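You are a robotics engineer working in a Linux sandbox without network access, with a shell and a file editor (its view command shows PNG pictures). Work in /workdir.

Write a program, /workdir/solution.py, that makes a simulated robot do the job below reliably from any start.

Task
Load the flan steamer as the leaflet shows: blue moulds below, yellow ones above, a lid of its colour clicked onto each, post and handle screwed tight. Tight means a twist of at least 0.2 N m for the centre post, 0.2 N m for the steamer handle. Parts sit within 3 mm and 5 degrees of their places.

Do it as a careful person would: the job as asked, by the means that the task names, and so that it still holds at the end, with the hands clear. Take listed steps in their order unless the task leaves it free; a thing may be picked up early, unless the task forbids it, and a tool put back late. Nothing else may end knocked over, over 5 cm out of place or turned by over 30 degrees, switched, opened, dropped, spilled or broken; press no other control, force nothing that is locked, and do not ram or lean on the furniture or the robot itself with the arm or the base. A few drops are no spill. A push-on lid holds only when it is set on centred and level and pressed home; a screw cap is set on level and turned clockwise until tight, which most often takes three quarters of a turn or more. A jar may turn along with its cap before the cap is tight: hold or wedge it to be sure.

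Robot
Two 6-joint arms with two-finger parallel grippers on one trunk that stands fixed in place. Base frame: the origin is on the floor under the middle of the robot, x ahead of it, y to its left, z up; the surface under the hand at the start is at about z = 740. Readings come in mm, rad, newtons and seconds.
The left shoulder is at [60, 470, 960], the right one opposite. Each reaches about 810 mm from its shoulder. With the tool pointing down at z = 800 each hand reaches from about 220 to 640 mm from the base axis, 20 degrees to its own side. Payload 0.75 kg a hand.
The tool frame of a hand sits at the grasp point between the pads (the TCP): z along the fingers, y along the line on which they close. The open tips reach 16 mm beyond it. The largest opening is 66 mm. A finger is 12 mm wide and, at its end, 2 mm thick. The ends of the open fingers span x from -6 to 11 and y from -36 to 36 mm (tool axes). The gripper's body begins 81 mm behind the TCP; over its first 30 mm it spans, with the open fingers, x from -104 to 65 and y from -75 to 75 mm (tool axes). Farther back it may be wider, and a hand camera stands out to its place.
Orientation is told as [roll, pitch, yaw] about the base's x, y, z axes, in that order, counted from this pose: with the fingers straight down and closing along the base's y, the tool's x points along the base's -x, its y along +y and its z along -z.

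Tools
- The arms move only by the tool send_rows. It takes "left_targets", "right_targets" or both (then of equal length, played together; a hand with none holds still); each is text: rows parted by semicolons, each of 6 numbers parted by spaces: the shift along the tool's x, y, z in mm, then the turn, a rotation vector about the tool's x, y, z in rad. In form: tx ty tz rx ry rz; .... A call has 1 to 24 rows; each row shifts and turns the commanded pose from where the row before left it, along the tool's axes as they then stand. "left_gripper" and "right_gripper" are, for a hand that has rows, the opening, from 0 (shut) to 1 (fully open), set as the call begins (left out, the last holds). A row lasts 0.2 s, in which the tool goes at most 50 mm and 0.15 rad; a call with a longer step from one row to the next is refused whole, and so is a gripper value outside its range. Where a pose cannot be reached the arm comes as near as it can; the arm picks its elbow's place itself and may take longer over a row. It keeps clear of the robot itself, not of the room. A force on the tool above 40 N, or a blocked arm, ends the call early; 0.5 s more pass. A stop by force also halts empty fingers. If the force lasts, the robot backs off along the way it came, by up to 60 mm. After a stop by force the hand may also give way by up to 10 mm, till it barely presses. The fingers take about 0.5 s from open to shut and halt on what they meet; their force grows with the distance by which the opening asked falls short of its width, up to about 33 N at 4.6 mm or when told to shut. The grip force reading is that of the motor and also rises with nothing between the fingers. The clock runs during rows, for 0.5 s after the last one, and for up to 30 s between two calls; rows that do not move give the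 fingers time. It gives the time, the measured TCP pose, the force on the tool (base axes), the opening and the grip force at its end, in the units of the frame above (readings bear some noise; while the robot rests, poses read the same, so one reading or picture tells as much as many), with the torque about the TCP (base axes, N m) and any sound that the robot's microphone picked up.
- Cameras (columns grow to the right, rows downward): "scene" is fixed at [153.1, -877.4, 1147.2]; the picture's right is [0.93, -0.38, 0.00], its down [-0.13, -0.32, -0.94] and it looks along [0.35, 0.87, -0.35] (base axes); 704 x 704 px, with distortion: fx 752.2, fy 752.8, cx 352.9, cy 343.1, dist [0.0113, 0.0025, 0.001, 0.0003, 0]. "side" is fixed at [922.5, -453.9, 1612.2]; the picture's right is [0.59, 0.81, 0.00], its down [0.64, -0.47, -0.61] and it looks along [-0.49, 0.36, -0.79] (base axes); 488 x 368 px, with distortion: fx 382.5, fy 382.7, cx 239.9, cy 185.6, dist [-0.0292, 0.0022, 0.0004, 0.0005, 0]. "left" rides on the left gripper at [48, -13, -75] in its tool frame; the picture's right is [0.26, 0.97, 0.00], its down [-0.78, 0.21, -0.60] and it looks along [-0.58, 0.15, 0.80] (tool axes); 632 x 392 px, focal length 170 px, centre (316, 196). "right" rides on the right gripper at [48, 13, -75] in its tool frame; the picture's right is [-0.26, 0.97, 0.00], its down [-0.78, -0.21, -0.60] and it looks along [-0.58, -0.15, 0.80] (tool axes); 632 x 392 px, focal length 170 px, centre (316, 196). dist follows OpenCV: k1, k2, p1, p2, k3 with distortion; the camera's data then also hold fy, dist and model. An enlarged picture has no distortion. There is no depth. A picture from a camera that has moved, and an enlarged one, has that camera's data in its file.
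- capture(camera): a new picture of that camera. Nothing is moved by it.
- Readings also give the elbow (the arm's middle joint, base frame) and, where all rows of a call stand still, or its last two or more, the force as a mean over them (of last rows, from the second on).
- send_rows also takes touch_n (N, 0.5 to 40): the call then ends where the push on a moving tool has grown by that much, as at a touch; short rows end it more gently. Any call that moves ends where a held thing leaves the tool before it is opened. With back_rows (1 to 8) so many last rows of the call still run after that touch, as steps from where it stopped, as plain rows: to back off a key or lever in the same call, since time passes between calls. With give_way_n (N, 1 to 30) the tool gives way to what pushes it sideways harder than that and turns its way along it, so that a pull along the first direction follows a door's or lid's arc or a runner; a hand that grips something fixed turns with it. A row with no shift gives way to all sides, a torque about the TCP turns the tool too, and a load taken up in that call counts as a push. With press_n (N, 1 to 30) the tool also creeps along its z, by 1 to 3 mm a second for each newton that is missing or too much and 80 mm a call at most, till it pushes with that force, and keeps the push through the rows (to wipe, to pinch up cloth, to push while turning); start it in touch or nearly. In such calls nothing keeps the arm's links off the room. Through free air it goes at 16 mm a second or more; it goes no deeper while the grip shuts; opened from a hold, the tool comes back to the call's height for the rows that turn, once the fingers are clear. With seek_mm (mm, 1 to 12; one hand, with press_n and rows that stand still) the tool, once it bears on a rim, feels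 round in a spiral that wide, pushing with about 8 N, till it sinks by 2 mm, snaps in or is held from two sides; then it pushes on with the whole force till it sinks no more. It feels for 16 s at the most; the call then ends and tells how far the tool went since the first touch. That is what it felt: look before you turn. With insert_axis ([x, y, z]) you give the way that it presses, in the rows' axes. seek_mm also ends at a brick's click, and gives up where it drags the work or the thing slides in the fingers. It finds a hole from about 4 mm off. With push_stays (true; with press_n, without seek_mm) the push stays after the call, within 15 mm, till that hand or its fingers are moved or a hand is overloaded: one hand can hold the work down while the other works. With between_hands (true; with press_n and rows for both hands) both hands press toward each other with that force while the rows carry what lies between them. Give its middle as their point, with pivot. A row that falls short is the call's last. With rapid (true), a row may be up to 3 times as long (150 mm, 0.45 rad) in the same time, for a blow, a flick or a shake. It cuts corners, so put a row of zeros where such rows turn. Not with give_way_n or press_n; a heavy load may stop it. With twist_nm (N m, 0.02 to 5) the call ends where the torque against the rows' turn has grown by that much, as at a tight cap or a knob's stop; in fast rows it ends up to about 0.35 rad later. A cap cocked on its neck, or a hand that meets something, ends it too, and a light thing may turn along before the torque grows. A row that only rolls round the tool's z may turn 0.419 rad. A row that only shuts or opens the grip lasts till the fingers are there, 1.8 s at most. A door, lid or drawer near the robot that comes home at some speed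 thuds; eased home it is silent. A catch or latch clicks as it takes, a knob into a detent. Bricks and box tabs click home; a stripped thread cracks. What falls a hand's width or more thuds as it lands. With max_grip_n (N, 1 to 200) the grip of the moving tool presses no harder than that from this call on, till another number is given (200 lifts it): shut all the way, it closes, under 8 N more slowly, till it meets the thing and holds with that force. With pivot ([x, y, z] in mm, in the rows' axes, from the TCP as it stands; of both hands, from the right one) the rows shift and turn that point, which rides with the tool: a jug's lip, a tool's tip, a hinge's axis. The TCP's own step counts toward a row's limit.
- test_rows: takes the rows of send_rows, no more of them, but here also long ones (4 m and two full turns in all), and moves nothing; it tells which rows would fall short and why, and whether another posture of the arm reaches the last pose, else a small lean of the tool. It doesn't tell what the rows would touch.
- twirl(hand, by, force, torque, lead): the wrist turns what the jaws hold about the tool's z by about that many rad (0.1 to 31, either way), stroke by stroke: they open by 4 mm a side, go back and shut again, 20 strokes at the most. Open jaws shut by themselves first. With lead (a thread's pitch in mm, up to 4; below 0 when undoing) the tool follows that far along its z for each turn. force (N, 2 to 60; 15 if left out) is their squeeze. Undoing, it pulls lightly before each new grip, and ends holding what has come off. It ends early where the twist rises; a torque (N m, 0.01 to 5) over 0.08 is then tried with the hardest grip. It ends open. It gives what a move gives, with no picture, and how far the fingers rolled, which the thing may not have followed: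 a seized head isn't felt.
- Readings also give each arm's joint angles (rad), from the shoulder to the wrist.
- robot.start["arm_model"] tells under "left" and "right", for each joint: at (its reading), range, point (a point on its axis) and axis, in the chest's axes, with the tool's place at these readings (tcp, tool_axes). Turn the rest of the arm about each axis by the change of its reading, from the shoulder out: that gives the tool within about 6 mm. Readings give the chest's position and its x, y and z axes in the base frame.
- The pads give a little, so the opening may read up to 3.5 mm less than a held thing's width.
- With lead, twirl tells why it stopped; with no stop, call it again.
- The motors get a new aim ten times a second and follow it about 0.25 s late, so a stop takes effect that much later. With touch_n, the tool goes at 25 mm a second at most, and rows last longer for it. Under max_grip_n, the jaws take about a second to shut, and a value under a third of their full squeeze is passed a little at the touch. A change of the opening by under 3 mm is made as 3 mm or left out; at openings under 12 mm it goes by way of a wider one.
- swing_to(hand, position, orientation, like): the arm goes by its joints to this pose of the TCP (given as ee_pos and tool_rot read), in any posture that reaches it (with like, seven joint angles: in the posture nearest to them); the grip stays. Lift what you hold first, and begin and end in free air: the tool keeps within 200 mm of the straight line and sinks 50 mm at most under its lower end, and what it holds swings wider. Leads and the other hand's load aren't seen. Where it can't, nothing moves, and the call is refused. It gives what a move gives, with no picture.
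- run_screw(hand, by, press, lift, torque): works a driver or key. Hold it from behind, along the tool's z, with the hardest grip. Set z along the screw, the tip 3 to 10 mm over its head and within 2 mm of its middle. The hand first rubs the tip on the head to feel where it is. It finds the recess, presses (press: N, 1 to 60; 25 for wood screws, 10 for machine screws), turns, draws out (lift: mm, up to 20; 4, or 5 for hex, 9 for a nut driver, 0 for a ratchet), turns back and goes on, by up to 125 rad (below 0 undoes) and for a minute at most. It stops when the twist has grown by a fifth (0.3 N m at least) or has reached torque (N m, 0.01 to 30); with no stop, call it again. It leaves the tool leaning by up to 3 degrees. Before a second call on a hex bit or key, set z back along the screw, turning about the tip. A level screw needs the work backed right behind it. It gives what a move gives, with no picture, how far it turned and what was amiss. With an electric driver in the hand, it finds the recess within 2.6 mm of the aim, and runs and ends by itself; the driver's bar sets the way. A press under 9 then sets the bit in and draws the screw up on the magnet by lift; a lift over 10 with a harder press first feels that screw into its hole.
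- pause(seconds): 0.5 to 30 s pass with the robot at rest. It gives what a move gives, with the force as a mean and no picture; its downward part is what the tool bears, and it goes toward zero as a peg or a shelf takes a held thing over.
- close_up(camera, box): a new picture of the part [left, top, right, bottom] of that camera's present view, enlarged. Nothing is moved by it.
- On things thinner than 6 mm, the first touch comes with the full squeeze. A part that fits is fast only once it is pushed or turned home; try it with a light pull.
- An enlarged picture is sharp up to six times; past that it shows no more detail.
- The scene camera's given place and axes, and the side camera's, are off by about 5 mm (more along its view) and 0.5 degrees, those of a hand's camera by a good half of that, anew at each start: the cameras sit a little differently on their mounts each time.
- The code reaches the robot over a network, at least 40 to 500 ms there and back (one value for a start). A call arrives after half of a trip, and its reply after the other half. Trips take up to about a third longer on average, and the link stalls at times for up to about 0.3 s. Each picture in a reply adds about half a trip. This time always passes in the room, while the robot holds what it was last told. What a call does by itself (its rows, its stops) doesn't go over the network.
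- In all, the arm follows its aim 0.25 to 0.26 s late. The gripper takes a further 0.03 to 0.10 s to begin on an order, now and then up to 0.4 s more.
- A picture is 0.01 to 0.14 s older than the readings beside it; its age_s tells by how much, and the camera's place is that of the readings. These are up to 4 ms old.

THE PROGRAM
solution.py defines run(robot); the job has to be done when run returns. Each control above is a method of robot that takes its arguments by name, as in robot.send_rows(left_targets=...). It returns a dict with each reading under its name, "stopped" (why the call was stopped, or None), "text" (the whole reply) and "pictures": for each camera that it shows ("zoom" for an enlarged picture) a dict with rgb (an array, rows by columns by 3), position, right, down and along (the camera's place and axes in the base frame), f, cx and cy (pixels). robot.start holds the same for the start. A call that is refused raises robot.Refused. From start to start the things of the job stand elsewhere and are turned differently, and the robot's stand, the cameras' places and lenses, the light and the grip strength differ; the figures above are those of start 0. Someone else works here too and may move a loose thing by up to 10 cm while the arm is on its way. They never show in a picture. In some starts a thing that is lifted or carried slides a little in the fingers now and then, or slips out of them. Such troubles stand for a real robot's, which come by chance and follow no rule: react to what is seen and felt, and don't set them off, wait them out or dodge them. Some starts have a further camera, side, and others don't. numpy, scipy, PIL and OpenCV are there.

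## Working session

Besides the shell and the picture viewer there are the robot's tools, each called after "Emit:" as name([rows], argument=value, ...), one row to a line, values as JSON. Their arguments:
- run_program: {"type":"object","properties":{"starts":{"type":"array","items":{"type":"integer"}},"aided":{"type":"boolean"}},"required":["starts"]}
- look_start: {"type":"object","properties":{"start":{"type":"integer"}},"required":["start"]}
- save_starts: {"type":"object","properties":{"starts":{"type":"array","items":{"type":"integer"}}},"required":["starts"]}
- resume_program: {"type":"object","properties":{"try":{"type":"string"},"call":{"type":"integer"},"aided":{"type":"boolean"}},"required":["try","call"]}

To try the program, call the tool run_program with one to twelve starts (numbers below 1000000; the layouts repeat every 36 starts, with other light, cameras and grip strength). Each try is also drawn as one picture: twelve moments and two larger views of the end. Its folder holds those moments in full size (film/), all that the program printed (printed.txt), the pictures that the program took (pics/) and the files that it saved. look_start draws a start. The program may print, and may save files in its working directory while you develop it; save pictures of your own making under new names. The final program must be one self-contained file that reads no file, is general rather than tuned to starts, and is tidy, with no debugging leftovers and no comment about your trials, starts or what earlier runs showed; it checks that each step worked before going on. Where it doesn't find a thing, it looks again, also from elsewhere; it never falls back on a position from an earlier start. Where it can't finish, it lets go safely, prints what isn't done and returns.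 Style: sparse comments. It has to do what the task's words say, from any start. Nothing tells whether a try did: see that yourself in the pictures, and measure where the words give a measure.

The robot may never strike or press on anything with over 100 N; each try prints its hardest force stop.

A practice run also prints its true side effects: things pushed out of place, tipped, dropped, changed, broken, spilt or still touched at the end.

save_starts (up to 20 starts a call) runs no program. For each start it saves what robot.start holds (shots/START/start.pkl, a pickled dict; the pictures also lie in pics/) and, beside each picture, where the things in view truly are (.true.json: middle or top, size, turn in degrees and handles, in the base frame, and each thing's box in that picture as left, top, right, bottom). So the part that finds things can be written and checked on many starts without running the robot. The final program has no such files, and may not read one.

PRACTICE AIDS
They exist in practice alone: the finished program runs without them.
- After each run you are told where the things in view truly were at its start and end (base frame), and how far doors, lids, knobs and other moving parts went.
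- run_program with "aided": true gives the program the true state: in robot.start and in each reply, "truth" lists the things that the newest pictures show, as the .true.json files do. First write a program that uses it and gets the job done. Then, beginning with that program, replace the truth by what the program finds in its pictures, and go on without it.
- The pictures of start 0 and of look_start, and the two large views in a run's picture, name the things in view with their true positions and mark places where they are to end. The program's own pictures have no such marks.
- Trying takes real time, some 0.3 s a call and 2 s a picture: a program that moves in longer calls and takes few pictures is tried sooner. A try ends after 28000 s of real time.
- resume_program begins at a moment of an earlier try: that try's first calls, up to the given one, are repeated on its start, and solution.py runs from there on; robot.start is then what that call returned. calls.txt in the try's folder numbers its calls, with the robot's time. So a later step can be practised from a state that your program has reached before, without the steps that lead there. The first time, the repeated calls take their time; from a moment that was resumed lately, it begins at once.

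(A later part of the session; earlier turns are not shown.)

```bash
cd /workdir; cat dev/p2_arm.py
```

```text
# ---------------------------------------------------------------- the arms

TIP = np.array([3.5, 0.0, 16.0])
FULL_WIDTH, WRIST, REACH = 66.0, 200.0, 590.0
PLINTH = np.array([185.0, TABLE + 80])  # x and z of the front edge of the robot's own stand
JOINTS = [0, 1, 3, 4, 5, 6]
STIFFNESS = np.array([43, 250, 227, 10, 37, 10]) * 1e3
DOWN = np.diag([-1.0, 1.0, -1.0])


class Trouble(Exception):
    """A step went wrong and has to be taken again."""


class Stopped(Trouble):
    """The robot ended a move by itself."""


class Short(Trouble):
    """The arm has no way to where it should go."""


class Astray(Trouble):
    """The steamer may stand somewhere else than it did."""


def tool_axes(azimuth, tilt):
    """Fingers down, then tilted outward about the line on which they close."""
    return rot([0, 0, azimuth]) @ rot([0, -tilt, 0]) @ DOWN


def azimuth_of(hand):
    return np.arctan2(-hand[0, 1], hand[1, 1])


def finger(side, width, heights=(0, 45, 62)):
    return TIP + [(x, side * (width / 2 + y), -h) for h in heights for x in (-4.8 - 0.34 * h, 4.8 + 0.21 * h)
                  for y in (0.09 * h, 2.4 + 0.4 * h)]


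def blinds(width):
    """The parts of the hand that its camera sees, as convex clouds."""
    root = ((17, -32), (24, -38), (28, -47), (28, -70), (-26, -70), (-22, -45))
    return [*(finger(side, width) for side in (1, -1)), block((-32, -76, -68), (20, 76, -68), 200),
            *(np.array([(x, side * (width / 2 + y), z) for x, z in root for y in (8, 27)]) for side in (1, -1))]


def block(low, high, step=16):
    axes = [np.linspace(a, b, int(np.ceil((b - a) / step)) + 1) for a, b in zip(low, high)]
    return np.array(np.meshgrid(*axes)).reshape(3, -1).T


HAND_BODY = np.r_[block((-32, -76, -102), (28, 76, -68)), block((28, -25, -92), (65, 25, -62)),
                  block((-110, -25, -138), (-32, 25, -88), 26), block((-33, -36, -230), (33, 36, -102), 33)]


def hand_cloud(width):
    heights = np.arange(0, 80, 8)
    return np.r_[HAND_BODY, finger(1, width, heights), finger(-1, width, heights)]


def blend(A, B, part):
    return nudged(A, part * difference(B, A))


class Arm:
    """One arm. `hand` is its true pose, from the joint readings and their offsets as learnt from pictures."""

    def __init__(self, robot, name):
        self.robot, self.name, self.side = robot, name, 1 if name == "left" else -1
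        start, model = robot.start, robot.start["arm_model"][name]
        chest = frame(start["chest position"], orthonormal(np.transpose(start["chest axes"])))
        self.home, self.limits = np.array(model["at"])[JOINTS], np.array(model["range"])[JOINTS]
        self.points = apply(chest, model["point"])[JOINTS]
        self.axes = np.array(model["axis"])[JOINTS] @ chest[:3, :3].T
        self.axes /= np.linalg.norm(self.axes, axis=1)[:, None]
        self.tool = chest @ frame(model["tcp"], orthonormal(np.transpose(model["tool_axes"])))
        self.shoulder = self.points[1]
        self.offsets, self.variance = np.zeros(6), np.diag(np.array([5, 12, 12, 50, 50, 40]) ** 2 * 1e-6)
        self.extra_lag, self.origin = np.zeros((2, 6)), np.zeros(3)
        self.load, self.snapped, self.mount_found, self.reserve, self.berth = None, False, False, 0, 0
        self.take(start)
        self.aim = self.q.copy()
        s = self.side
        self.mount = frame((48.1, -12.85 * s, -75), orthonormal(
            [[0.2562 * s, -0.7758, -0.5767], [0.9666, 0.2057 * s, 0.1527 * s], [0, -0.5966, 0.8025]]))

    def take(self, reply):
        self.reply = reply
        self.q = np.array(reply[self.name + "_joint angles"])[JOINTS]
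        self.width = reply[self.name + "_width"]
        self.snapped |= any(sound in str(reply.get("heard")) for sound in ("snap", "click"))
        record(self, reply)  #D
        return reply

    @property
    def hand(self):
        return self.fk(self.q + self.offsets)

    @property
    def twist(self):
        """The torque against a clockwise turn, less the joints' own friction."""
        return self.reply[self.name + "_ft_torque"][2] - 0.13

    def chain(self, q):
        T, axes, points = np.eye(4), [], []
        for axis, point, angle in zip(self.axes, self.points, q - self.home):
            axes.append(T[:3, :3] @ axis)
            points.append(apply(T, point))
            R = rot(axis * angle)
            T = T @ frame(point - R @ point, R)
        return T @ self.tool, np.array(axes), np.array(points)

    def fk(self, q):
        return self.chain(q)[0]

    def jacobian(self, q, point):
        _, axes, points = self.chain(q)
        return np.r_[np.cross(axes, point - points).T, axes.T]

    def ik(self, goal, q):
        """Joint readings at which the hand truly has this pose, or None."""
        q = q + self.offsets
        for _ in range(30):
            pose = self.fk(q)
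            step = np.linalg.lstsq(self.jacobian(q, pose[:3, 3]), difference(goal, pose), rcond=None)[0]
            q = q + step / max(1, np.abs(step).max() / 0.3)
            if np.abs(step).max() < 1e-4:
                return q - self.offsets
        return None

    def allows(self, q, margin):
        """Whether the joints keep this share of their margins from the limits and from a straight or twisted wrist."""
        room = np.ptp(self.limits, axis=1) / 2 - margin * np.array([0.14, 0.025, 0.14, 0.14, 0.14, 0.14])
        return (q is not None and q[4] > 0.15 + 0.15 * margin and abs(q[3]) < 1.8 - 0.5 * margin
                and (np.abs(q - self.limits.mean(1)) < room).all())

    def stretch(self, goal):
        return np.linalg.norm(goal[:3, 3] - WRIST * goal[:3, 2] - self.shoulder)

    def posture(self, goal):
        bearing = self.bearing(goal[:3, 3] - WRIST * goal[:3, 2])
        guess = np.array([-self.side * bearing, 0.5, 1.3, 0, 1.2, self.side * wrap(azimuth_of(goal) - bearing)])
        return self.ik(goal, guess)

    def reaches(self, goal, extra=0):
        """A reserve below 0 lets the arm go nearer to its limits; a load in hand leaves less than a plan does."""
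        reserve = min(self.reserve, 0) - 9 if self.load else self.reserve
        return (self.stretch(goal) <= min(REACH + extra - reserve, REACH + 11)
                and self.allows(self.posture(goal), np.clip(1 + reserve / 22, 0.15, 1)))

    def forearm(self, hand):
        """Points under the forearm, taken as level."""
        wrist = hand[:3, 3] - WRIST * hand[:3, 2]
        return np.array([wrist - polar(back, self.bearing(wrist), 45) for back in range(0, 200, 30)])

    def shift(self, by):
        self.points, self.shoulder, self.origin = self.points + by, self.shoulder + by, self.origin + by
        self.tool = frame(by) @ self.tool

    def bearing(self, point):
        return np.arctan2(point[1] - self.shoulder[1], point[0] - self.shoulder[0])

    def calibrate(self, fit, height):
        """Learns the joints' offsets from a thing known to stand level at this height; gives the change of pose."""
        before, pose = self.hand, fit.pose
        H = self.jacobian(self.q + self.offsets, pose[:3, 3])[2:5]
        noise = np.linalg.inv(fit.information + fit.prior)[2:5, 2:5] * 4 + np.diag([2.0, 0.006, 0.006]) ** 2
        error = np.array([height - pose[2, 3], pose[1, 2], -pose[0, 2]])
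        gain = self.variance @ H.T @ np.linalg.inv(H @ self.variance @ H.T + noise)
        self.offsets = self.offsets + gain @ error
        self.variance = (np.eye(6) - gain @ H) @ self.variance + np.diag([0, 0.3, 0.3, 0.6, 0.6, 0.3]) ** 2 * 1e-6
        return self.hand @ inv(before)

    def find_mount(self, picture):
        """Corrects the camera's place on the hand by the outlines of the fingertips."""
        view, lines = View(picture, self.mount), []
        for side in (1, -1):
            corner = finger(side, self.width, (0, 34))
            for a, b, n in ((7, 3, 30), (2, 0, 12), (0, 4, 30)):
                along = np.linspace(0.1, 0.9, n)[:, None] * (corner[b] - corner[a])
                lines.append(np.c_[corner[a] + along, np.tile(side * (corner[a] - corner[b]), (n, 1))])
        points, tangents = np.hsplit(np.concatenate(lines), 2)
        normals = (view.project(points + 1e-3 * tangents) - view.project(points))[:, ::-1] * [1, -1]
        normals /= np.linalg.norm(normals, axis=1)[:, None]
        shifts, scale = block([-14] * 3, [14] * 3, 1.4), view.scale(TIP)
        uv = view.project((points[::3] + shifts[:, None]).reshape(-1, 3)).reshape(len(shifts), -1, 2)
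        outside, inside = (cv2.remap(view.look, (uv + s * scale * normals[::3]).astype(np.float32), None,
                                     cv2.INTER_LINEAR, borderMode=cv2.BORDER_REPLICATE) for s in (1.4, -1.4))
        contrast = 2 * np.linalg.norm((outside - inside)[..., :2], axis=2) + np.maximum(outside - inside, 0)[..., 2]
        eye, prior = self.mount[:3, 3], np.diag(1 / np.array([6, 6, 6, 0.008, 0.008, 0.008]) ** 2)
        change = np.r_[shifts[np.minimum(contrast, 0.45).sum(1).argmax()], 0, 0, 0]
        for reach in (2.5, 1.5, 1, 1, 1):
            reach, moved = int(np.ceil(reach * scale)), apply(nudged(frame(eye), change), points - eye)
            offsets = view.match(view.project(moved), normals, np.zeros_like(points), reach)
            weight = np.nan_to_num(2 / (1 + (2 * offsets / reach) ** 2) ** 2)
            J = view.jacobian(moved, normals, eye + change[:3])
            change += np.linalg.solve(J.T * weight @ J + prior, J.T @ np.nan_to_num(weight * offsets) - prior @ change)
        self.mount_found = np.mean(np.abs(offsets) < 0.4 * scale) > 0.8 and np.abs(change[3:]).max() < 0.8 * DEG
        log("mount", self.name, change * [1, 1, 1, 57, 57, 57], np.mean(np.abs(offsets) < 0.4 * scale))  #D
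        if self.mount_found:
            self.mount = frame(eye) @ inv(nudged(frame(eye), change)) @ self.mount

    def view(self, points=None):
        """A picture of the hand's camera, enlarged to show the given points."""
        camera, zoom = self.hand @ self.mount, 1
        lens = self.robot.start["pictures"][self.name]
        size = np.array(lens["rgb"].shape[1::-1])
        if points is not None:
            local = apply(inv(camera), points)
            uv = np.clip(local[:, :2] / np.maximum(local[:, 2:], 3) * lens["f"] + [lens["cx"], lens["cy"]], 0, size)
            zoom = min((size / (np.ptp(uv, axis=0) + 10)).min(), 5.5)
        if zoom > 1.2:
            half = size / zoom / 2
            middle = np.clip((uv.min(0) + uv.max(0)) / 2, half, size - half)
            box = [int(round(v)) for v in (*(middle - half), *(middle + half))]
            picture = self.robot.close_up(camera=self.name, box=box)["pictures"]["zoom"]
        else:
            picture = self.robot.capture(camera=self.name)["pictures"][self.name]
        return View(picture, camera, [apply(self.hand, cloud) for cloud in blinds(self.width)])

    def lag(self, q, rising):
        """How far each joint's command lies from the joint, as friction and weight hold it back."""
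        lever = apart(self.chain(q)[2][4], self.shoulder)
        up, down = [4.5, -0.016 * lever, -2, 2.5, 3, 5], [-4.5, -0.07 * lever, -19, -2.5, -3, -5]
        return np.where(rising, up, down) * 1e-3 + np.where(rising, self.extra_lag[1], self.extra_lag[0])

    def sync(self, q=None):
        """Sets the commanded pose outright, which rows then count from."""
        q = self.q if q is None else q
        aim = q + (self.lag(q, True) + self.lag(q, False)) / 2
        pose = frame(-self.origin) @ self.fk(aim)
        R = pose[:3, :3] @ DOWN
        angles = [np.arctan2(R[2, 1], R[2, 2]), -np.arcsin(R[2, 0]), np.arctan2(R[1, 0], R[0, 0])]
        reply = self.robot.swing_to(hand=self.name, position=pose[:3, 3].tolist(),
                                    orientation=[float(a) for a in angles], like=np.insert(q, 2, 0).tolist())
        self.aim = aim
        self.take(reply)

    def untwist(self):
        """Takes an arm that has got into a bad posture up into free air and swings it into an easy one."""
        for _ in range(int(max(TABLE + 300 - self.hand[2, 3], 0) / 40)):
            rows = "%.2f %.2f %.2f 0 0 0" % tuple(40 * UP @ self.hand[:3, :3])
            self.take(self.robot.send_rows(**{self.name + "_targets": rows}))
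        bearing = self.bearing(self.hand[:3, 3])
        self.sync(self.posture(frame(self.shoulder + polar(400, bearing, 80), tool_axes(bearing, 0))))

    def send(self, rows, width=None, **options):
        if width is not None:
            options[self.name + "_gripper"] = float(np.clip(width / FULL_WIDTH, 0, 1))
        options[self.name + "_targets"] = "; ".join(" ".join(f"{v:.5f}" for v in row) for row in rows)
        reply = self.take(self.robot.send_rows(**options))
        if reply["stopped"]:
            self.aim = self.q.copy()
        if self.load and self.width < 0.6 * self.load.kind.width:
            raise Trouble(f"the {self.load.kind.name} slipped out of the fingers")
        if reply["stopped"] and "torque" not in str(reply["stopped"]):
            raise Stopped(f"the {self.name} hand was {reply['stopped']}")
        if "out of reach" in reply["text"]:
            self.berth += 12 * ("body" in reply["text"])
            raise Stopped(f"the {self.name} hand fell short")
        return reply

    def play(self, rows, width, **options):
        """Sends any number of rows; tells whether all were run."""
        return not any(self.send(rows[k:k + 24], width, **options)["stopped"] for k in range(0, len(rows), 24))

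    def grip(self, width, rows=1, **options):
        return self.send(np.zeros((rows, 6)), width, **options)

    def path(self, goals, pace):
        """Joint readings along straight lines through the goals, one for each row, or None."""
        path, pose = [self.q], self.hand
        for goal in goals:
            step = difference(goal, pose)
            n = int(np.ceil(max(np.linalg.norm(step[:3]) / pace, np.linalg.norm(step[3:]) / 0.14, 1)))
            parts = [*np.arange(n + 1) / n]
            while len(parts) > 1:
                q = self.ik(blend(pose, goal, parts[1]), path[-1])
                if q is not None and np.abs(q - path[-1]).max() > 0.25 and parts[1] - parts[0] > 0.1 / n:
                    parts.insert(1, (parts[0] + parts[1]) / 2)
                elif self.allows(q, 0.1):
                    path, parts = [*path, q], parts[1:]
                else:
                    return None
            pose = goal
        return path[1:]

    def move(self, *goals, pace=40.0, focus=TIP, width=None, free=True, twist=0.0, **options):
        """Moves through the goals, placing the point `focus` of the hand as exactly as the joints allow.

        `twist` is a torque about the vertical (N m) that the joints have to bear on the way."""
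        path = self.path(goals, pace)
        if path is None:
            raise Short(f"the {self.name} hand can't reach {goals[-1][:3, 3].round()}")
        # The wrist's joints stick and slip, so small turns are left out and the others make up for them.
        idle = np.abs(np.array(path) - self.q).max(0) < [0, 0, 0, 0.01, 0.01, 0.015]
        for q in path:
            J = self.jacobian(q + self.offsets, apply(self.fk(q + self.offsets), focus))[:3]
            q[:3] += np.linalg.solve(J[:, :3], J @ (idle * (q - self.q)))
            q[idle] = self.q[idle]
        at, first, rows, rising, moved = self.q.copy(), self.q, [], np.zeros(6, bool), np.zeros(6)
        for q in path:
            going = np.abs(q - at) > 0.0009
            moved = np.where(going & (rising != (q > at)), 0, moved) + going * np.abs(q - at)
            rising, at = np.where(going, q > at, rising), np.where(going, q, at)
            aim = np.where(going, q + self.lag(q, rising) + 1e3 * twist * self.chain(q)[1][:, 2] / STIFFNESS, self.aim)
            rows += self.rows(self.fk(self.aim), self.fk(aim))
            self.aim = aim
        if self.play(rows + [np.zeros(6)], width, **options) and free:
            miss = np.clip(at - self.q, -0.012, 0.012) * np.where(moved > 0.012, 0.35, 0.1 * (moved > 0))
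            self.extra_lag += miss * np.where([~rising, rising], 1, 0.25)
        log("  move", self.name[0], len(rows), apply(self.hand, focus) - apply(goals[-1], focus), "dq", ((self.q - at) * 1e3).round(), "by", ((at - first) * 1e3).round(), "F", self.reply[self.name + "_wrist_force"], level=2)  #D

    def roll(self, angle, width=None, pace=0.41, **options):
        """Turns the last joint alone; clockwise from above for a hand that points down."""
        n = int(abs(angle) / pace) + 1
        self.aim = self.aim - [0, 0, 0, 0, 0, self.side * angle]
        self.play([[0, 0, 0, 0, 0, angle / n]] * n + [np.zeros(6)], width, **options)

    def push(self, force, focus=TIP, rows=3):
        """Bears on what the point `focus` of the hand touches with this force, by the joints' own springiness."""
        torque = force @ self.jacobian(self.q + self.offsets, apply(self.hand, focus))[:3]
        rising, falling = self.lag(self.q, True), self.lag(self.q, False)
        share = 0.5 + 0.5 * np.tanh(torque / STIFFNESS / 0.02)
        aim = self.q + share * rising + (1 - share) * falling + torque / STIFFNESS
        rows, self.aim = self.rows(self.fk(self.aim), self.fk(aim), rows), aim
        return self.send(rows)

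    @staticmethod
    def rows(A, B, least=1):
        step = difference(B, A)
        n = max(int(max(np.linalg.norm(step[:3]) / 49.5, np.linalg.norm(step[3:]) / 0.148)) + 1, least)
        return [(step.reshape(2, 3) @ blend(A, B, k / n)[:3, :3]).ravel() / n for k in range(n)]
```

```bash
cd /workdir; cat dev/p3_task.py
```

```text
# ---------------------------------------------------------------- the things on the table

class Kind:
    """A sort of part: where it is pinched, its width there, the opening for it, how deep its seat takes it,
    and the leans (degrees) at which it may lie after a fall."""

    def __init__(self, name, shape, count, pinch=0.0, pad=TIP, width=0.0, gape=0.0, engage=0.0, leans=()):
        self.name, self.shape, self.count, self.leans = name, shape, count, np.array(leans) * DEG
        self.pinch, self.pad, self.width, self.gape, self.engage = pinch, np.array(pad), width, gape, engage


PAN_KIND, STAND_KIND = Kind("pan", PAN, 1), Kind("stand", STAND, 0)
RACK_KIND = Kind("rack", RACK, 2, 14, (2.5, 0, 8), 21, 38, STUD, (0, 12, 24))
MOULD_KINDS = {c: Kind(c + " mould", MOULDS[c], 3, 40, (2.5, 0, 4), 55, 66, 6.5, (0, 20, 40, 62, 82, 110))
               for c in MOULDS}
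LID_KINDS = {c: Kind(c + " lid", LIDS[c], 3, 21.5, (2.5, 0, 8.5), 15, 38, 4.7, (0, 20, 40, 62, 146)) for c in LIDS}
POST_KIND = Kind("post", POST, 1, 60, (0, 0, 6), 28, 48, 7, (0, 20, 55, 82, 108))
HANDLE_KIND = Kind("handle", HANDLE, 1, 63, (0, 0, 6), 34, 54, 7, (0, 20, 55, 82, 108))
SCREWS = (POST_KIND, HANDLE_KIND)
STAND_TOP, PEG_SPACING, THREAD, LID_REST, LID_HOME = TABLE + 14, 81.0, 4.0, 40.3, 39.0
ARM_SPAN, PLAY = 755.0, 1.8

# What gives each kind away in a wide picture: a hue, as a ring or disc at some height.
SIGNS = [("grey", (0, 80), 4, [RACK_KIND]),
         ("yellow", (0, 30), 22, [MOULD_KINDS["yellow"], LID_KINDS["yellow"]]),
         ("blue", (0, 30), 20, [MOULD_KINDS["blue"], LID_KINDS["blue"]]),
         ("grey", (23, 31), MOULD_HEIGHT, [MOULD_KINDS["blue"]]),  # from above, only the rim shows
         ("dark", (0, 18), 78, [HANDLE_KIND]), ("grey", (0, 16), 50, [POST_KIND])]
KINDS = list(dict.fromkeys(kind for *_, kinds in SIGNS for kind in kinds))


class Thing:
    """`floor`: the height at which it is known to stand level; `base`: the part that bears it, at the point `home`."""

    def __init__(self, kind, pose, floor=None):
        self.kind, self.shape, self.pose, self.floor = kind, kind.shape, pose, floor
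        self.base, self.home, self.held = None, None, None
        self.aligned_with, self.trims, self.turned, self.tight = 0, 0, 0.0, False

    @property
    def at(self):
        return self.pose[:3, 3]

    @property
    def middle(self):
        return apply(self.pose, self.shape.height / 2 * UP)

    def level(self):
        return self.pose if self.floor is None else upright([*self.at[:2], self.floor], yaw_of(self.pose))

    def cloud(self, margin=0.0, pose=None):
        points = self.shape.outline
        spread = np.sign(points - [0, 0, self.shape.height / 2]) * UP + points * [1, 1, 0] / np.hypot(
            points[:, :1], points[:, 1:2])
        return apply(self.pose if pose is None else pose, points + margin * spread)

    def pillars(self):
        """Upright columns (x, y, radius, top) that enclose the thing."""
        lean = lean_of(self.pose)
        if lean > 6 * DEG:
            points = self.cloud()
            return np.c_[points[:, :2], np.full(len(points), 7), points[:, 2]]
        circles = self.shape.circles[self.shape.circles[:, 2] > 3.95]
        centres = apply(self.pose, circles[:, [0, 1, 3]])
        columns = np.c_[centres[:, :2], np.maximum(circles[:, 2], 8), centres[:, 2] + circles[:, 2] * np.sin(lean)]
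        if self.kind is PAN_KIND:
            columns = np.r_[columns, [[*apply(self.pose, (x, y, 0))[:2], 20, TABLE + 24]
                                      for x in (-15, 15) for y in (-98, 98)]]
        return columns


def pillars(things, floor=TABLE):
    return np.concatenate([[[0, 0, 1e4, floor]], *(t.pillars() for t in things)])


def headroom(points, columns, margin):
    """How far the points could sink before they meet a column that is within the margin of them."""
    aside = np.hypot(points[:, :1] - columns[:, 0], points[:, 1:2] - columns[:, 1]) - columns[:, 2]
    return np.where(aside < margin, points[:, 2:] - columns[:, 3], np.inf).min()


def ramped(heights, way):
    """The heights along a way, raised so that they have no dips and no slope of over 45 degrees."""
    heights = np.minimum(np.maximum.accumulate(heights), np.maximum.accumulate(heights[::-1])[::-1])
    return (heights - np.abs(way[:, None] - way)).max(1)


def swung(A, B, turn, part):
    """The hand's axes on the way from A to B, turning about the vertical by `turn` in all."""
    return rot(UP * turn * part) @ blend(A, frame(R=rot(-UP * turn)) @ B, part)[:3, :3]


def at_depths(view, pose, rises):
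    """The pose shifted along the line of sight, by these heights."""
    ray = view.pose[:3, 3] - pose[:3, 3]
    return [frame(ray / ray[2] * rise) @ pose for rise in rises]


class Bench:
    """What is known of the things on the table, and the looking and travelling between them."""

    def __init__(self, robot):
        self.robot = robot
        self.left, self.right = self.arms = Arm(robot, "left"), Arm(robot, "right")
        self.things, self.parked, self.tuned, self.lost, self.doubts = [], [], [], {}, []

    def all(self, kind):
        return [t for t in self.things if t.kind is kind]

    def loose(self, kind):
        return [t for t in self.all(kind) if t.base is None]

    def missing(self, kind):
        return len(self.all(kind)) < kind.count

    @property
    def pan(self):
        return self.all(PAN_KIND)[0]

    def nearest_arm(self, point):
        return min(self.arms, key=lambda arm: apart(arm.shoulder, point))

    def family(self, root):
        return [root] + [member for t in self.things if t.base is root for member in self.family(t)]

    def around(self, point, *but, within=330):
        return [t for t in self.things if t not in but and apart(t.at, point) < within]

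    def forget(self, thing):
        self.things.remove(thing)
        fall = max(headroom(thing.cloud(), pillars(self.things), -6), 0)
        self.lost[thing.kind] = [thing.middle - fall * UP, *self.lost.get(thing.kind, [])[:1]]

    def doubt(self, thing, words):
        """Forgets a thing that isn't what or where it seemed; the same find has to be clearer the next time."""
        self.forget(thing)
        self.doubts.append(thing)
        return Trouble(words)

    def astray(self, arm, words):
        self.tuned = [other for other in self.tuned if other is not arm]
        return Astray(words)

    # ---- travelling

    def travel(self, arm, goal, width=None, **options):
        """Takes the hand to the goal, over all that stands or might have been put in between."""
        for other in self.arms:
            if other is not arm and other not in self.parked:
                self.park(other)
        self.parked = [other for other in self.parked if other is not arm]
        self.cross(arm, goal, width, **options)

    def park(self, arm):
        self.cross(arm, frame((300, 540 * arm.side, TABLE + 270), tool_axes(0.3 * arm.side, 0)), FULL_WIDTH)
        self.parked.append(arm)

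    def cross(self, arm, goal, width, **options):
        start, load = arm.hand, arm.load
        cloud = hand_cloud(max(arm.width, width or 0))
        cloud = np.r_[cloud, load.cloud(0, load.held)] if load else cloud
        columns = pillars([t for t in self.things if t is not load], TABLE + MOULD_HEIGHT - 2)
        for course in self.courses(arm, goal):
            poses = [raised(pose, -pose[2, 3]) for pose in course]
            need = np.array([12 - headroom(np.r_[apply(pose, cloud), arm.forearm(pose)], columns, 18 if load else 28)
                             for pose in poses])
            if not load:
                need = np.maximum(need + 10, min(TABLE + 90, max(start[2, 3], goal[2, 3])))
            need = np.array([need[max(k - 2, 0):k + 3].max() for k in range(0, len(poses), 3)])
            way = np.cumsum([0] + [apart(a[:3, 3], b[:3, 3]) for a, b in zip(poses[::3], poses[3::3])])
            ends = np.r_[start[2, 3], np.zeros(len(way) - 2), goal[2, 3]]
            low, high = ramped(need, way), ramped(np.maximum(need, ends), way)
            for least in (high, np.maximum(high, TABLE + 130), np.maximum(high, TABLE + 220),
                          np.linspace(ends[0], ends[-1], len(way)), min(ends[0], ends[-1])):
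                heights = np.maximum(low, least)
                stops = [raised(pose, height) for pose, height in zip(poses[::3], heights)]
                level = np.abs(heights - ends) < 2
                stops = stops[int(level[0]):len(stops) - int(level[-1])] + [goal]
                if arm.path(stops, 48):
                    return arm.move(*stops, pace=48, width=width, **options)
        raise Short(f"the {arm.name} hand has no way to {goal[:3, 3].round()}")

    @staticmethod
    def courses(arm, goal):
        """Ways to the goal as seen from above, with three poses to a row: straight, then by the joints."""
        start, end = arm.hand, arm.posture(goal)
        corners = [start[:2, 3], goal[:2, 3]]
        if apart(*corners) > 130:  # keep in front of the leaflet
            corners[1:1] = [(600, y) for x, y in corners if x > 610]
        corners = np.array(corners)
        marks = np.r_[0, np.cumsum(np.linalg.norm(np.diff(corners, axis=0), axis=1) + 1e-6)]
        pace, short = (32 if arm.load else 44), wrap(azimuth_of(goal) - azimuth_of(start))
        pitch = np.linalg.norm(rotvec(swung(start, goal, short, 0).T @ rot(-UP * short) @ goal[:3, :3]))
        for turn in (short, short - np.sign(short) * 2 * np.pi, None)[:2 + (end is not None)]:
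            angle = np.abs(end - arm.q).max() if turn is None else np.hypot(turn, pitch)
            parts = np.linspace(0, 1, 3 * int(max(marks[-1] / pace, angle / 0.135) + 1) + 1)
            yield [frame([*(np.interp(part * marks[-1], marks, c) for c in corners.T), 0],
                         arm.fk(arm.q + part * (end - arm.q) + arm.offsets)[:3, :3] if turn is None
                         else swung(start, goal, turn, part)) for part in parts]

    def look_from(self, arm, point, height, swing=0.0):
        """Brings the point on the table into the free part of the hand camera's view; tells if that was possible."""
        for tilt in np.array([12, 25, 0, 38, 50]) * DEG:
            R = tool_axes(arm.bearing(point) + swing, tilt)
            ray = R @ [-0.17, 0, 1]
            goal = frame([*point[:2], TABLE] + ray * height / ray[2] - R @ arm.mount[:3, 3], R)
            if arm.reaches(goal):
                self.travel(arm, goal, FULL_WIDTH)
                return True
        return False

    # ---- looking

    def fit(self, view, thing, guess, **options):
        others = [(t.shape, t.pose) for t in self.around(guess[:3, 3], thing, within=190)]
        return Fit(view, guess, alone(thing.shape), others, **options)

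    def sight(self, arm, thing, search, learn=True):
        """Looks where exactly a loose thing stands; one that has gone is forgotten."""
        level, screw = thing.floor is not None, thing.kind in SCREWS
        spread = (6, 5, 0.1, 0.1) if not level else (6, 2, 0.005, 0.05) if screw else (6, 4, 0.015, 0.05)
        view = arm.view(thing.cloud(search + 4, thing.level()))
        fit = best_of((self.fit(view, thing, guess, spread=spread, search=span,
                                search_yaw=0.1 * (thing.kind is RACK_KIND and span > 10))
                       for guess in at_depths(view, thing.level(), (0,) if screw else (0, 6, -6, 12))
                       for span in sorted({search, min(search, 9) if screw else search})), 0.6 if screw else 0.8)
        show("sight " + thing.kind.name, fit)  #D
        faint = thing.kind is POST_KIND and apart(fit.pose[:3, 3], thing.at) < 15
        if not fit.good(0.35 if faint else 0.5 if screw else 0.6) or fit.share < 0.85 and fit.mismatch() > 0.4:
            raise self.doubt(thing, f"the {thing.kind.name} is not where it was")
        thing.pose = arm.calibrate(fit, thing.floor) @ fit.pose if learn and level and not screw else fit.pose

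    def fit_group(self, view, root, guess, spread, search=0.0, search_yaw=0.0):
        """Fits a part of the steamer with all that it bears."""
        members = self.family(root)
        others = [(t.shape, t.pose) for t in self.around(root.at, *members, within=260)]
        parts = [(t.shape, inv(root.pose) @ t.pose) for t in members]
        return Fit(view, guess, parts, others, spread, search, search_yaw)

    def fit_family(self, view, root, search, steady=False):
        """A loose rack may have tipped on its hub, unless it is evenly loaded and untouched (`steady`)."""
        rack, again = root.kind is RACK_KIND, search < 5
        spread = (5, 2 if again else 4, 0.004 if steady else 0.03, 0.04 if rack else 0.001)
        fit = lambda guess: self.fit_group(view, root, guess, spread, search, 0.07 * rack)
        last = upright(root.at, yaw_of(root.pose)) if steady else root.pose
        best = best_of(map(fit, [last] * again + at_depths(view, root.level(), (0, -5, 5))), 0.78, 0.09 * again)
        if rack and best.share < 0.6:
            tipped = [nudged(root.level(), np.r_[0, 0, 0, polar(4 * DEG, a * DEG)]) for a in range(0, 360, 60)]
            best = best_of(chain([best], map(fit, tipped)), 0.78, 0.05)
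        show("family " + root.kind.name, best)  #D
        return best

    def sight_family(self, arm, view, root, search, learn=False, steady=False):
        fit, before = self.fit_family(view, root, search, steady), root.pose
        if fit.good(0.4, 40):
            self.carry_along(root, fit.pose)
            if root.kind is RACK_KIND and sum(self.settle(view, t) for t in self.things if t.base is root) > 0.4:
                fit = self.fit_group(view, root, root.pose, (3, 3, 0.004 if steady else 0.02, 0.03), 1)
                show("settled", fit)  #D
        if fit.good(0.5, 40):
            return self.carry_along(root, arm.calibrate(fit, root.floor) @ fit.pose if learn else fit.pose)
        self.carry_along(root, before)
        if search > 5:
            raise self.astray(arm, "the steamer is not where it was")

    def settle(self, view, thing):
        """Follows a mould or a screw within its play on the rack; tells how far it had moved."""
        fit, rack = self.fit_group(view, thing, thing.pose, (0.8, 0.4, 0.005, 0.001), 2.5), thing.base
        if not fit.good(0.45, 40):
            return 0
        play = (apply(inv(rack.pose), fit.pose[:3, 3]) - thing.home) * [1, 1, 0]
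        shift = apply(rack.pose, thing.home + play / max(np.linalg.norm(play) / PLAY, 1)) - thing.at
        log("   settle", thing.kind.name, play, shift, fit.share, fit.count)  #D
        for member in self.family(thing):
            member.pose = frame(shift) @ member.pose
        return np.linalg.norm(shift)

    def carry_along(self, root, pose):
        members, change, shift = self.family(root), pose @ inv(root.pose), frame(pose[:3, 3] - root.at)
        for t in self.family(self.pan):
            t.pose = (change if t in members else shift) @ t.pose

    def sight_load(self, arm, view):
        """Looks how the load sits in the fingers; tells whether it was seen."""
        thing = arm.load
        thing.pose = arm.hand @ thing.held
        fit = self.fit(view, thing, thing.pose, spread=(1.5, 1.2, 0.012, 0.03), search=2)
        if not fit.good(0.75):
            slid = best_of((self.fit(view, thing, raised(thing.pose, -drop), spread=(3, 3, 0.08, 0.08), search=5,
                                     search_yaw=0.5 * (thing.kind is RACK_KIND)) for drop in (0, 4, -5, 8, -10)), 0.85)
            fit = slid if slid.share > fit.share + 0.12 else fit
        show("held " + thing.kind.name, fit)  #D
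        log("   slid", difference(inv(arm.hand) @ fit.pose, thing.held) * [1, 1, 1, 57, 57, 57], "w", arm.width)  #D
        if fit.good(0.53):
            thing.pose, thing.held = fit.pose, inv(arm.hand) @ fit.pose
        return fit.good(0.53)

    def overview(self):
        picture = self.robot.capture(camera="scene")["pictures"]["scene"]
        return View(picture, frame(picture["position"], np.transpose([picture[k] for k in ("right", "down", "along")])))

    def pan_change(self, before):
        """The share of the red round the pan that the fixed camera didn't see there before."""
        points, view = self.pan.at + block((-210, -210, 15), (210, 210, 15), 3), self.overview()
        known = cv2.dilate(before.tinted("red").astype(np.uint8), np.ones((5, 5), np.uint8)) > 0
        red = view.sample(view.tinted("red"), points)
        log("   PAN CHANGE", (red & ~view.sample(known, points)).sum(), red.sum())  #D
        return (red & ~view.sample(known, points)).sum() / (red.sum() + 100)

    # ---- searching

    def survey(self):
        for arm in self.arms:
            arm.find_mount(self.robot.start["pictures"][arm.name])
            arm.sync()
        self.sweep([(550, 130, 320), (400, 250, 330), (370, 500, 320), (600, 520, 320), (450, -90, 340),
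                    (370, -270, 320), (580, -330, 320)], KINDS)

    def sweep(self, spots, kinds, tipped=False):
        """Looks at these spots (x, y, height, swing) and then all over the table, until the kinds are complete."""
        grid = [(x, y, 300, swing) for swing in (0, 0.7) for y in (570, 340, 100, -120, -340) for x in (350, 640)]
        for k, (x, y, *manner) in enumerate(spots + grid):
            if not any(self.missing(kind) for kind in kinds):
                return
            arm = self.nearest_arm((x, y))
            self.tune(arm)
            if self.look_from(arm, (x, y), *manner):
                self.scan(arm, kinds, tipped, thorough=tipped or k >= len(spots))

    def search(self, kind):
        spots = [(x + dx, y + dy, 270, swing) for x, y, _ in self.lost.get(kind, [])
                 for dx, dy, swing in ((0, 0, 0), (70, 70, 0.9), (70, -70, -0.9), (-90, 0, 0))]
        self.sweep(spots, [kind, HANDLE_KIND] if kind is POST_KIND else [kind], True)

    def scan(self, arm, wanted, tipped, thorough):
        """Takes a closer look at all that might be one of the missing things."""
        wide = arm.view()
        for hue, radii, height, kinds in SIGNS:
            tried, misses = [], 0
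            while misses < 2 + thorough and any(k in wanted and self.missing(k) for k in kinds):
                if kinds == [POST_KIND] and (self.post_by_stand(arm) or not thorough):
                    break
                wide.pose = arm.hand @ arm.mount
                known = [t.cloud(7) for t in self.things if hue not in LIDS or t.kind in kinds]
                seeds = [seed for seed in wide.blobs(hue, radii, TABLE + height, known)
                         if apart(seed, self.nearest_arm(seed).shoulder) < ARM_SPAN + 45 * (kinds[0] in SCREWS)
                         and apart(seed, wide.pose[:3, 3]) < (160 if radii[0] else 330 + 150 * thorough)]
                for spot in [spot for k in kinds if self.missing(k) for spot in self.lost.get(k, [])[::-1]]:
                    seeds = sorted(seeds + [spot] * int(wide.sees(spot[None])[0]), key=lambda s: apart(s, spot) > 130)
                seeds = [seed for seed in seeds if all(apart(seed, other) > 25 for other in tried)]
                if not seeds:
                    break
                tried.append(seeds[0])
                misses += not self.examine(arm, seeds[0], kinds, tipped)

    def review(self, arm):
        """Looks whether a mould or a lid has come to lie near the hand since the table was last seen."""
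        wide, point, count = arm.view(), arm.hand[:3, 3], len(self.things)
        for hue, radii, height, kinds in SIGNS[1:3]:
            for seed in wide.blobs(hue, radii, TABLE + height, [t.cloud(15) for t in self.things])[:3]:
                if apart(seed, point) < 170 and apart(seed, self.nearest_arm(seed).shoulder) < ARM_SPAN:
                    self.examine(arm, seed, kinds, False)
        if len(self.things) > count:
            raise Trouble(f"a {self.things[-1].kind.name} has been moved")

    def tune(self, arm):
        """The pan tells how the hand really stands, and ties the two arms' measures together."""
        if arm not in self.tuned and not self.seek_pan(arm):
            raise Trouble("the pan can't be found")

    def seek_pan(self, arm):
        middle = (450, 80) if self.missing(PAN_KIND) else self.pan.at
        for swing, height in ((0, 330), (0.5, 300), (-0.5, 400), (0, 440)):
            if self.look_from(arm, middle, height, swing):
                if not arm.mount_found:
                    arm.find_mount(self.robot.capture(camera=arm.name)["pictures"][arm.name])
                    log("MOUNT FOUND", arm.name, arm.mount_found)  #D
                if any(self.find_pan(arm, seed) for seed in arm.view().blobs("red", (86, 100), TABLE + 20, [])[:2]):
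                    return True
        return False

    def find_pan(self, arm, seed):
        view, at = arm.view(seed + block((-135, -135, 0), (135, 135, 0), 90)), seed
        others = [] if self.missing(PAN_KIND) else [(t.shape, t.pose) for t in self.family(self.pan)[1:]]
        for lean in (0.08, 0.03):
            shift = frame((at - self.pan.at) * [1, 1, 0]) if others else None
            fit = max((Fit(view, guess, alone(PAN), [(shape, shift @ pose) for shape, pose in others],
                           (15, 250 * lean, lean, 0.001), 400 * lean)
                       for guess in at_depths(view, upright([*at[:2], TABLE]), np.arange(-2, 3) * 100 * lean)),
                      key=lambda f: f.share)
            show("pan", fit)  #D
            if not fit.good(0.55, 80 if others else 200):
                return False
            at = (arm.calibrate(fit, TABLE) @ fit.pose)[:3, 3]
            view.pose = arm.hand @ arm.mount
        if self.missing(PAN_KIND):
            self.things.append(Thing(PAN_KIND, upright(at), TABLE))
            self.pan.pose = upright(at, self.heading(view))
        elif apart(at, self.pan.at) < 25 and not others:
            log("shift", self.pan.at - at)  #D
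            arm.shift((self.pan.at - at) * [1, 1, 0])
        else:
            self.carry_along(self.pan, upright(at, yaw_of(self.pan.pose)))
            self.carry_along(self.pan, upright(at, self.heading(view)))
        self.tuned.append(arm)
        return True

    def heading(self, view):
        """The direction square to the pan's ears; where they are hidden, the one last seen."""
        points = np.array([self.pan.at + polar(r, a * DEG, 22) for r in (103, 106, 109) for a in range(360)])
        outside = np.isinf(view.cast(view.project(points), [(t.shape, t.pose) for t in self.family(self.pan)])[0])
        red = (view.sample(view.tinted("red") - 0.5, points) * outside).reshape(6, 180).mean(0)
        score = sum(np.roll(red, k) * np.clip((14.3 - abs(k)) / 2, -1, 1) for k in range(-30, 31))
        near = np.roll(score, 5 - score.argmax())[:11]
        if near[5] < 6 or near[5] - max(near[0], near[10]) < 1.4:
            return yaw_of(self.pan.pose)
        between = (near[6] - near[4]) / (4 * near[5] - 2 * near[4] - 2 * near[6] + 1e-9)
        return wrap((score.argmax() - 90 + between) * DEG, np.pi)

    def examine(self, arm, seed, kinds, tipped):
        reach = max(max(k.shape.radius, k.shape.height * (0.8 if tipped else 0.5)) for k in kinds) + 38
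        view = arm.view(seed + block((-reach, -reach, -15), (reach, reach, 25), 300))
        found = [self.recognise(view, Thing(kind, np.eye(4)), seed, tipped) for kind in kinds]
        score, fit, thing = max(found, key=lambda item: item[0])
        show("found %s %.2f" % (thing.kind.name, score), fit)  #D
        doubts = sum(t.kind is thing.kind and apart(t.at, fit.pose[:3, 3]) < 20 for t in self.doubts)
        least = 0.58 if thing.kind not in SCREWS else 0.48 if thing.floor else 0.63
        if score < least + 0.08 * doubts + 0.12 * (not self.missing(thing.kind)):
            return False
        learn = thing.floor is not None and thing.kind not in SCREWS
        thing.pose = arm.calibrate(fit, thing.floor) @ fit.pose if learn else fit.pose
        if not learn:
            thing.pose, = at_depths(view, thing.pose, [max(TABLE - thing.cloud()[:, 2].min(), 0)])
        self.things = [t for t in self.things if t not in self.loose(thing.kind) or apart(t.at, thing.at) > 35]
        self.things.append(thing)
        return True

    def recognise(self, view, thing, seed, tipped):
        """How well the thing explains what is seen toward the seed: standing, else in any pose of rest."""
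        kind, eye, screw = thing.kind, view.pose[:3, 3], thing.kind in SCREWS
        ray = (seed - eye) / (seed[2] - eye[2])
        rate = lambda fit, strict=1.0: (fit.share - strict * fit.mismatch()) * min(1, fit.count / 70)
        turn = 60 * DEG * (kind is RACK_KIND)
        floor = STAND_TOP if screw and self.over_stand(seed) else TABLE
        middle = seed + ray * (floor + 0.75 * thing.shape.height - seed[2]) * screw
        fit = self.fit(view, thing, upright([*middle[:2], floor]), search=32, search_yaw=turn,
                       spread=(8, 3, 0.01, 0.1) if screw else (8, 5, 0.025, 0.1))
        score, thing.floor = rate(fit, 0.5), floor
        if not tipped or score > 0.72 - 0.1 * screw and lean_of(fit.pose) < 2 * DEG and abs(fit.pose[2, 3] - floor) < 4:
            return score, fit, thing
        columns, fits = pillars(self.around(seed, within=260)), []
        centre = (kind.pinch if screw else thing.shape.height / 2) * UP
        for lean in kind.leans:
            for direction in np.linspace(0, 2 * np.pi, max(int(18 * np.sin(lean)), 1), endpoint=False):
                R = rot(polar(lean, direction)) @ rot(UP * yaw_of(fit.pose))
                poses = [frame(seed + ray * (z - seed[2]) - R @ centre, R) for z in np.arange(TABLE, TABLE + 230, 3)]
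                free = np.array([headroom(thing.cloud(0, pose), columns, -6) > -2 for pose in poses])
                fits += [self.fit(view, thing, poses[k + 1], spread=(8, 8, 0.2, 0.2), search=60 if screw else 15,
                                  search_yaw=0.17 * (screw and np.sin(lean) > 0.5))
                         for k in np.flatnonzero(free[1:] & ~free[:-1])[:3 - screw]]
        for other in sorted(fits, key=rate)[-6:]:
            other = self.fit(view, thing, other.pose, spread=(8, 8, 0.2, 0.2), search=6, search_yaw=turn)
            cloud, lean = thing.cloud(0, other.pose), lean_of(other.pose)
            propped = headroom(cloud, pillars(self.things, 0), 10) < 15
            at_rest = (np.abs(lean / DEG - [0, 83, 108 if screw else 146, 180]).min() < 9
                       and cloud[:, 2].min() < TABLE + 15)
            rating = rate(other) - 0.15 * (lean > 125 * DEG)
            if (propped or at_rest) and cloud[:, 2].min() > TABLE - 12 and rating > score + 0.05 * bool(thing.floor):
                score, fit, thing.floor = rating, other, None
        return score, fit, thing

    def over_stand(self, point):
        return all(apart(point, apply(stand.pose, (PEG_SPACING / 2, 0, 0))) < 75 for stand in self.all(STAND_KIND))

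    def post_by_stand(self, arm):
        """The post stands on the other peg of the wooden stand that bears the handle."""
        for handle in self.loose(HANDLE_KIND):
            if handle.floor != STAND_TOP or POST_KIND in self.lost and self.all(STAND_KIND):
                continue
            view = arm.view(handle.at + block((-120, -120, 0), (120, 120, 70), 300))
            angles, board = np.arange(0, 360, 2) * DEG, block((10, -20, 0), (100, 20, 0), 5)
            pine = view.tinted("pine") - 0.3
            scores = [view.sample(pine, apply(upright(handle.level()[:3, 3], a), board)).mean() for a in angles]
            stand = upright(handle.level()[:3, 3] * [1, 1, 0] + TABLE * UP, angles[np.argmax(scores)])
            post = Thing(POST_KIND, upright(apply(stand, (PEG_SPACING, 0, STAND_TOP - TABLE))), STAND_TOP)
            fit = self.fit(view, post, post.pose, spread=(5, 2, 0.005, 0.1), search=12)
            show("post by stand %.2f" % max(scores), fit)  #D
            if max(scores) > 0.1:
                post.pose = fit.pose if fit.good(0.45) else post.pose
                self.things = [t for t in self.things if t.kind is not STAND_KIND] + [post, Thing(STAND_KIND, stand)]
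                return True
        return False
```

```bash
cd /workdir; ls runs | tail -60 | tr '\n' ' '; echo; for d in runs/*; do f=$d/printed.txt; [ -f $f ] || continue; n=$(grep -c "slipped" $f); if [ "$n" != "0" ]; then echo "$d: $(grep -o 'the [a-z ]* slipped' $f | sort | uniq -c | tr '\n' ';') => $(tail -1 $f | cut -c1-90)"; fi; done; nproc
```

```text
031_start45 031_start49 031_start59 031_start61 031_start76 031_start81 031_start97 032_start81 033_start76 034_start81 035_start81 036_start81 037_start145 037_start147 037_start149 037_start150 037_start153 037_start155 037_start158 037_start169 038_start26 038_start27 038_start28 038_start29 038_start30 038_start31 038_start32 038_start33 038_start34 038_start35 039_start25 039_start27 039_start28 039_start29 039_start30 039_start33 039_start34 040_start25 040_start26 040_start31 042_start26 042_start64 042_start70 043_start0 044_start26 044_start64 045_start26 046_start64 047_start172 047_start178 047_start200 047_start201 047_start206 047_start216 047_start217 047_start225 047_start230 047_start235 047_start246 047_start249 
runs/019_start0:       1 the blue mould slipped; => <run_path>.Trouble: the left hand has no way to [ 300.  540. 1010.]
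runs/020_start0:       1 the rack slipped; => Not done: setting a blue lid in its place t 817.3 calls 664
runs/022_start6:       1 the handle slipped; => stopped
runs/023_start0:       1 the blue lid slipped; => The steamer is loaded. t 814.3 calls 693
runs/023_start6:       1 the post slipped; => stopped
runs/026_start48:       1 the blue mould slipped;      1 the post slipped; => The steamer is loaded. t 1149.2 calls 727
runs/027_start73:       1 the blue lid slipped;      1 the yellow lid slipped;      1 the yellow mould slipped; => ValueError: zero-size array to reduction operation minimum which has no identity
runs/027_start74:       2 the blue mould slipped;      1 the post slipped;      1 the yellow mould slipped; => The steamer is loaded. t 1302.4 calls 776
runs/027_start76:       1 the blue mould slipped; => Not done: setting a blue mould in its place (none was found) t 309.4 calls 211
runs/027_start82:       1 the blue lid slipped;      1 the blue mould slipped;      1 the post slipped; => stopped
runs/027_start85:       1 the blue mould slipped;      1 the post slipped;      1 the rack slipped; => The steamer is loaded. t 1014.2 calls 746
runs/027_start87:       1 the blue lid slipped;      1 the handle slipped;      1 the yellow mould slipped; => stopped
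runs/027_start88:       1 the blue mould slipped;      1 the post slipped; => stopped
runs/029_start21:       1 the post slipped; => The steamer is loaded. t 917.9 calls 645
runs/029_start22:       1 the blue lid slipped; => The steamer is loaded. t 968.1 calls 653
runs/037_start147:       1 the rack slipped; => The steamer is loaded.
runs/037_start149:       1 the blue mould slipped; => The steamer is loaded.
runs/040_start25:       1 the blue mould slipped; => stopped
runs/042_start70:       1 the handle slipped; => The steamer is loaded. t 1364.2 calls 992
runs/047_start200:       2 the rack slipped; => The steamer is loaded.
runs/047_start206:       1 the blue lid slipped;      1 the handle slipped; => Not done: setting a handle in its place (none was found), and all that follows.
2
```

```bash
cd /workdir; cat runs/047_start206/printed.txt; grep -n "" runs/047_start206/calls.txt | sed -n 375,410p | cut -c1-170; cat dev/build.py; cat dev/layouts.py | head -30
```

```text
While setting a blue lid in its place: the blue lid slipped out of the fingers.
While bringing the handle within reach: the handle slipped out of the fingers.
While setting a handle in its place: the handle can't be taken where it lies.
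While setting a handle in its place: the handle can't be taken where it lies.
While setting a handle in its place: the handle can't be taken where it lies.
While setting a handle in its place: the handle can't be taken where it lies.
While setting a handle in its place: the handle can't be taken where it lies.
Not done: setting a handle in its place (none was found), and all that follows.
375:375 614.0 s close_up
376:376 615.5 s send_rows
377:377 616.0 s close_up
378:378 617.6 s send_rows
379:379 619.5 s send_rows
380:380 620.0 s close_up
381:381 622.2 s send_rows
382:382 624.2 s send_rows
383:383 624.6 s close_up
384:384 627.0 s send_rows
385:385 627.4 s close_up
386:386 630.0 s send_rows
387:387 630.4 s close_up
388:388 632.3 s send_rows
389:389 632.7 s close_up
390:390 634.5 s send_rows
391:391 636.0 s send_rows
392:392 637.5 s send_rows
393:393 638.0 s close_up
394:394 640.2 s send_rows
395:395 642.2 s send_rows
396:396 644.5 s send_rows
397:397 644.9 s close_up
398:398 648.9 s send_rows
399:399 652.2 s send_rows
400:400 652.7 s close_up
401:401 653.2 s capture
402:402 655.0 s send_rows
403:403 655.4 s close_up
404:404 657.1 s send_rows
405:405 659.2 s send_rows
406:406 660.7 s send_rows
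407:407 661.1 s close_up
408:408 664.6 s send_rows
409:409 665.0 s close_up
410:410 666.9 s send_rows
import sys,re
final='final' in sys.argv; extra=[a for a in sys.argv[1:] if a.endswith('.py')]
rd=lambda f:open('/workdir/dev/'+f).read()
s=rd('p1_vision.py')+rd('p2_arm.py')+rd('p3_task.py')+rd('p4_job.py')
if final: s=''.join(l for l in s.splitlines(True) if not l.rstrip().endswith('#D'))
else: s+='\n\n'+rd('dbg.py')+rd('hooks.py')+''.join('\n\n'+rd(e) for e in extra)
for a in sys.argv[1:]:
    if a.endswith('.pkl'):
        import base64,zlib; s+='\nSTATE = %r\n'%base64.b64encode(zlib.compress(open(a,'rb').read()))
compile(s,'solution.py','exec'); open('/workdir/solution.py','w').write(s); print(len(s.splitlines()),'lines')
import json,glob,numpy as np
def layout(n):
    out=[]
    for f in glob.glob(f'/workdir/shots/{n}/pics/*.true.json'):
        for t in json.load(open(f))['things']:
            if not any(t['name']==u['name'] and np.hypot(*(np.array(t['centre'][:2])-u['centre'][:2]))<5 for u in out): out.append(t)
    return out
if __name__=='__main__':
    for n in range(20):
        L=layout(n); g=lambda k:[t for t in L if t['name']==k]
        pan=g('steamer pan')[0]['centre']; p=g('centre post')[0]; y=np.radians(p['yaw']); h=np.array(p['centre'][:2])+81*np.array([np.cos(y),np.sin(y)])
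        f=lambda c:'(%d,%d|%d %d)'%(c[0],c[1],np.hypot(c[0]-60,c[1]-470),np.hypot(c[0]-60,c[1]+470))
        print(n,len(L),'pan',f(pan),'post',f(p['centre']),p['yaw'],'handle',f(h),'racks',*[f(t['centre']) for t in g('flan rack')], set(t['name'] for t in L)-{'steamer pan','flan rack','flan lid','flan mould','centre post'} or '')
```

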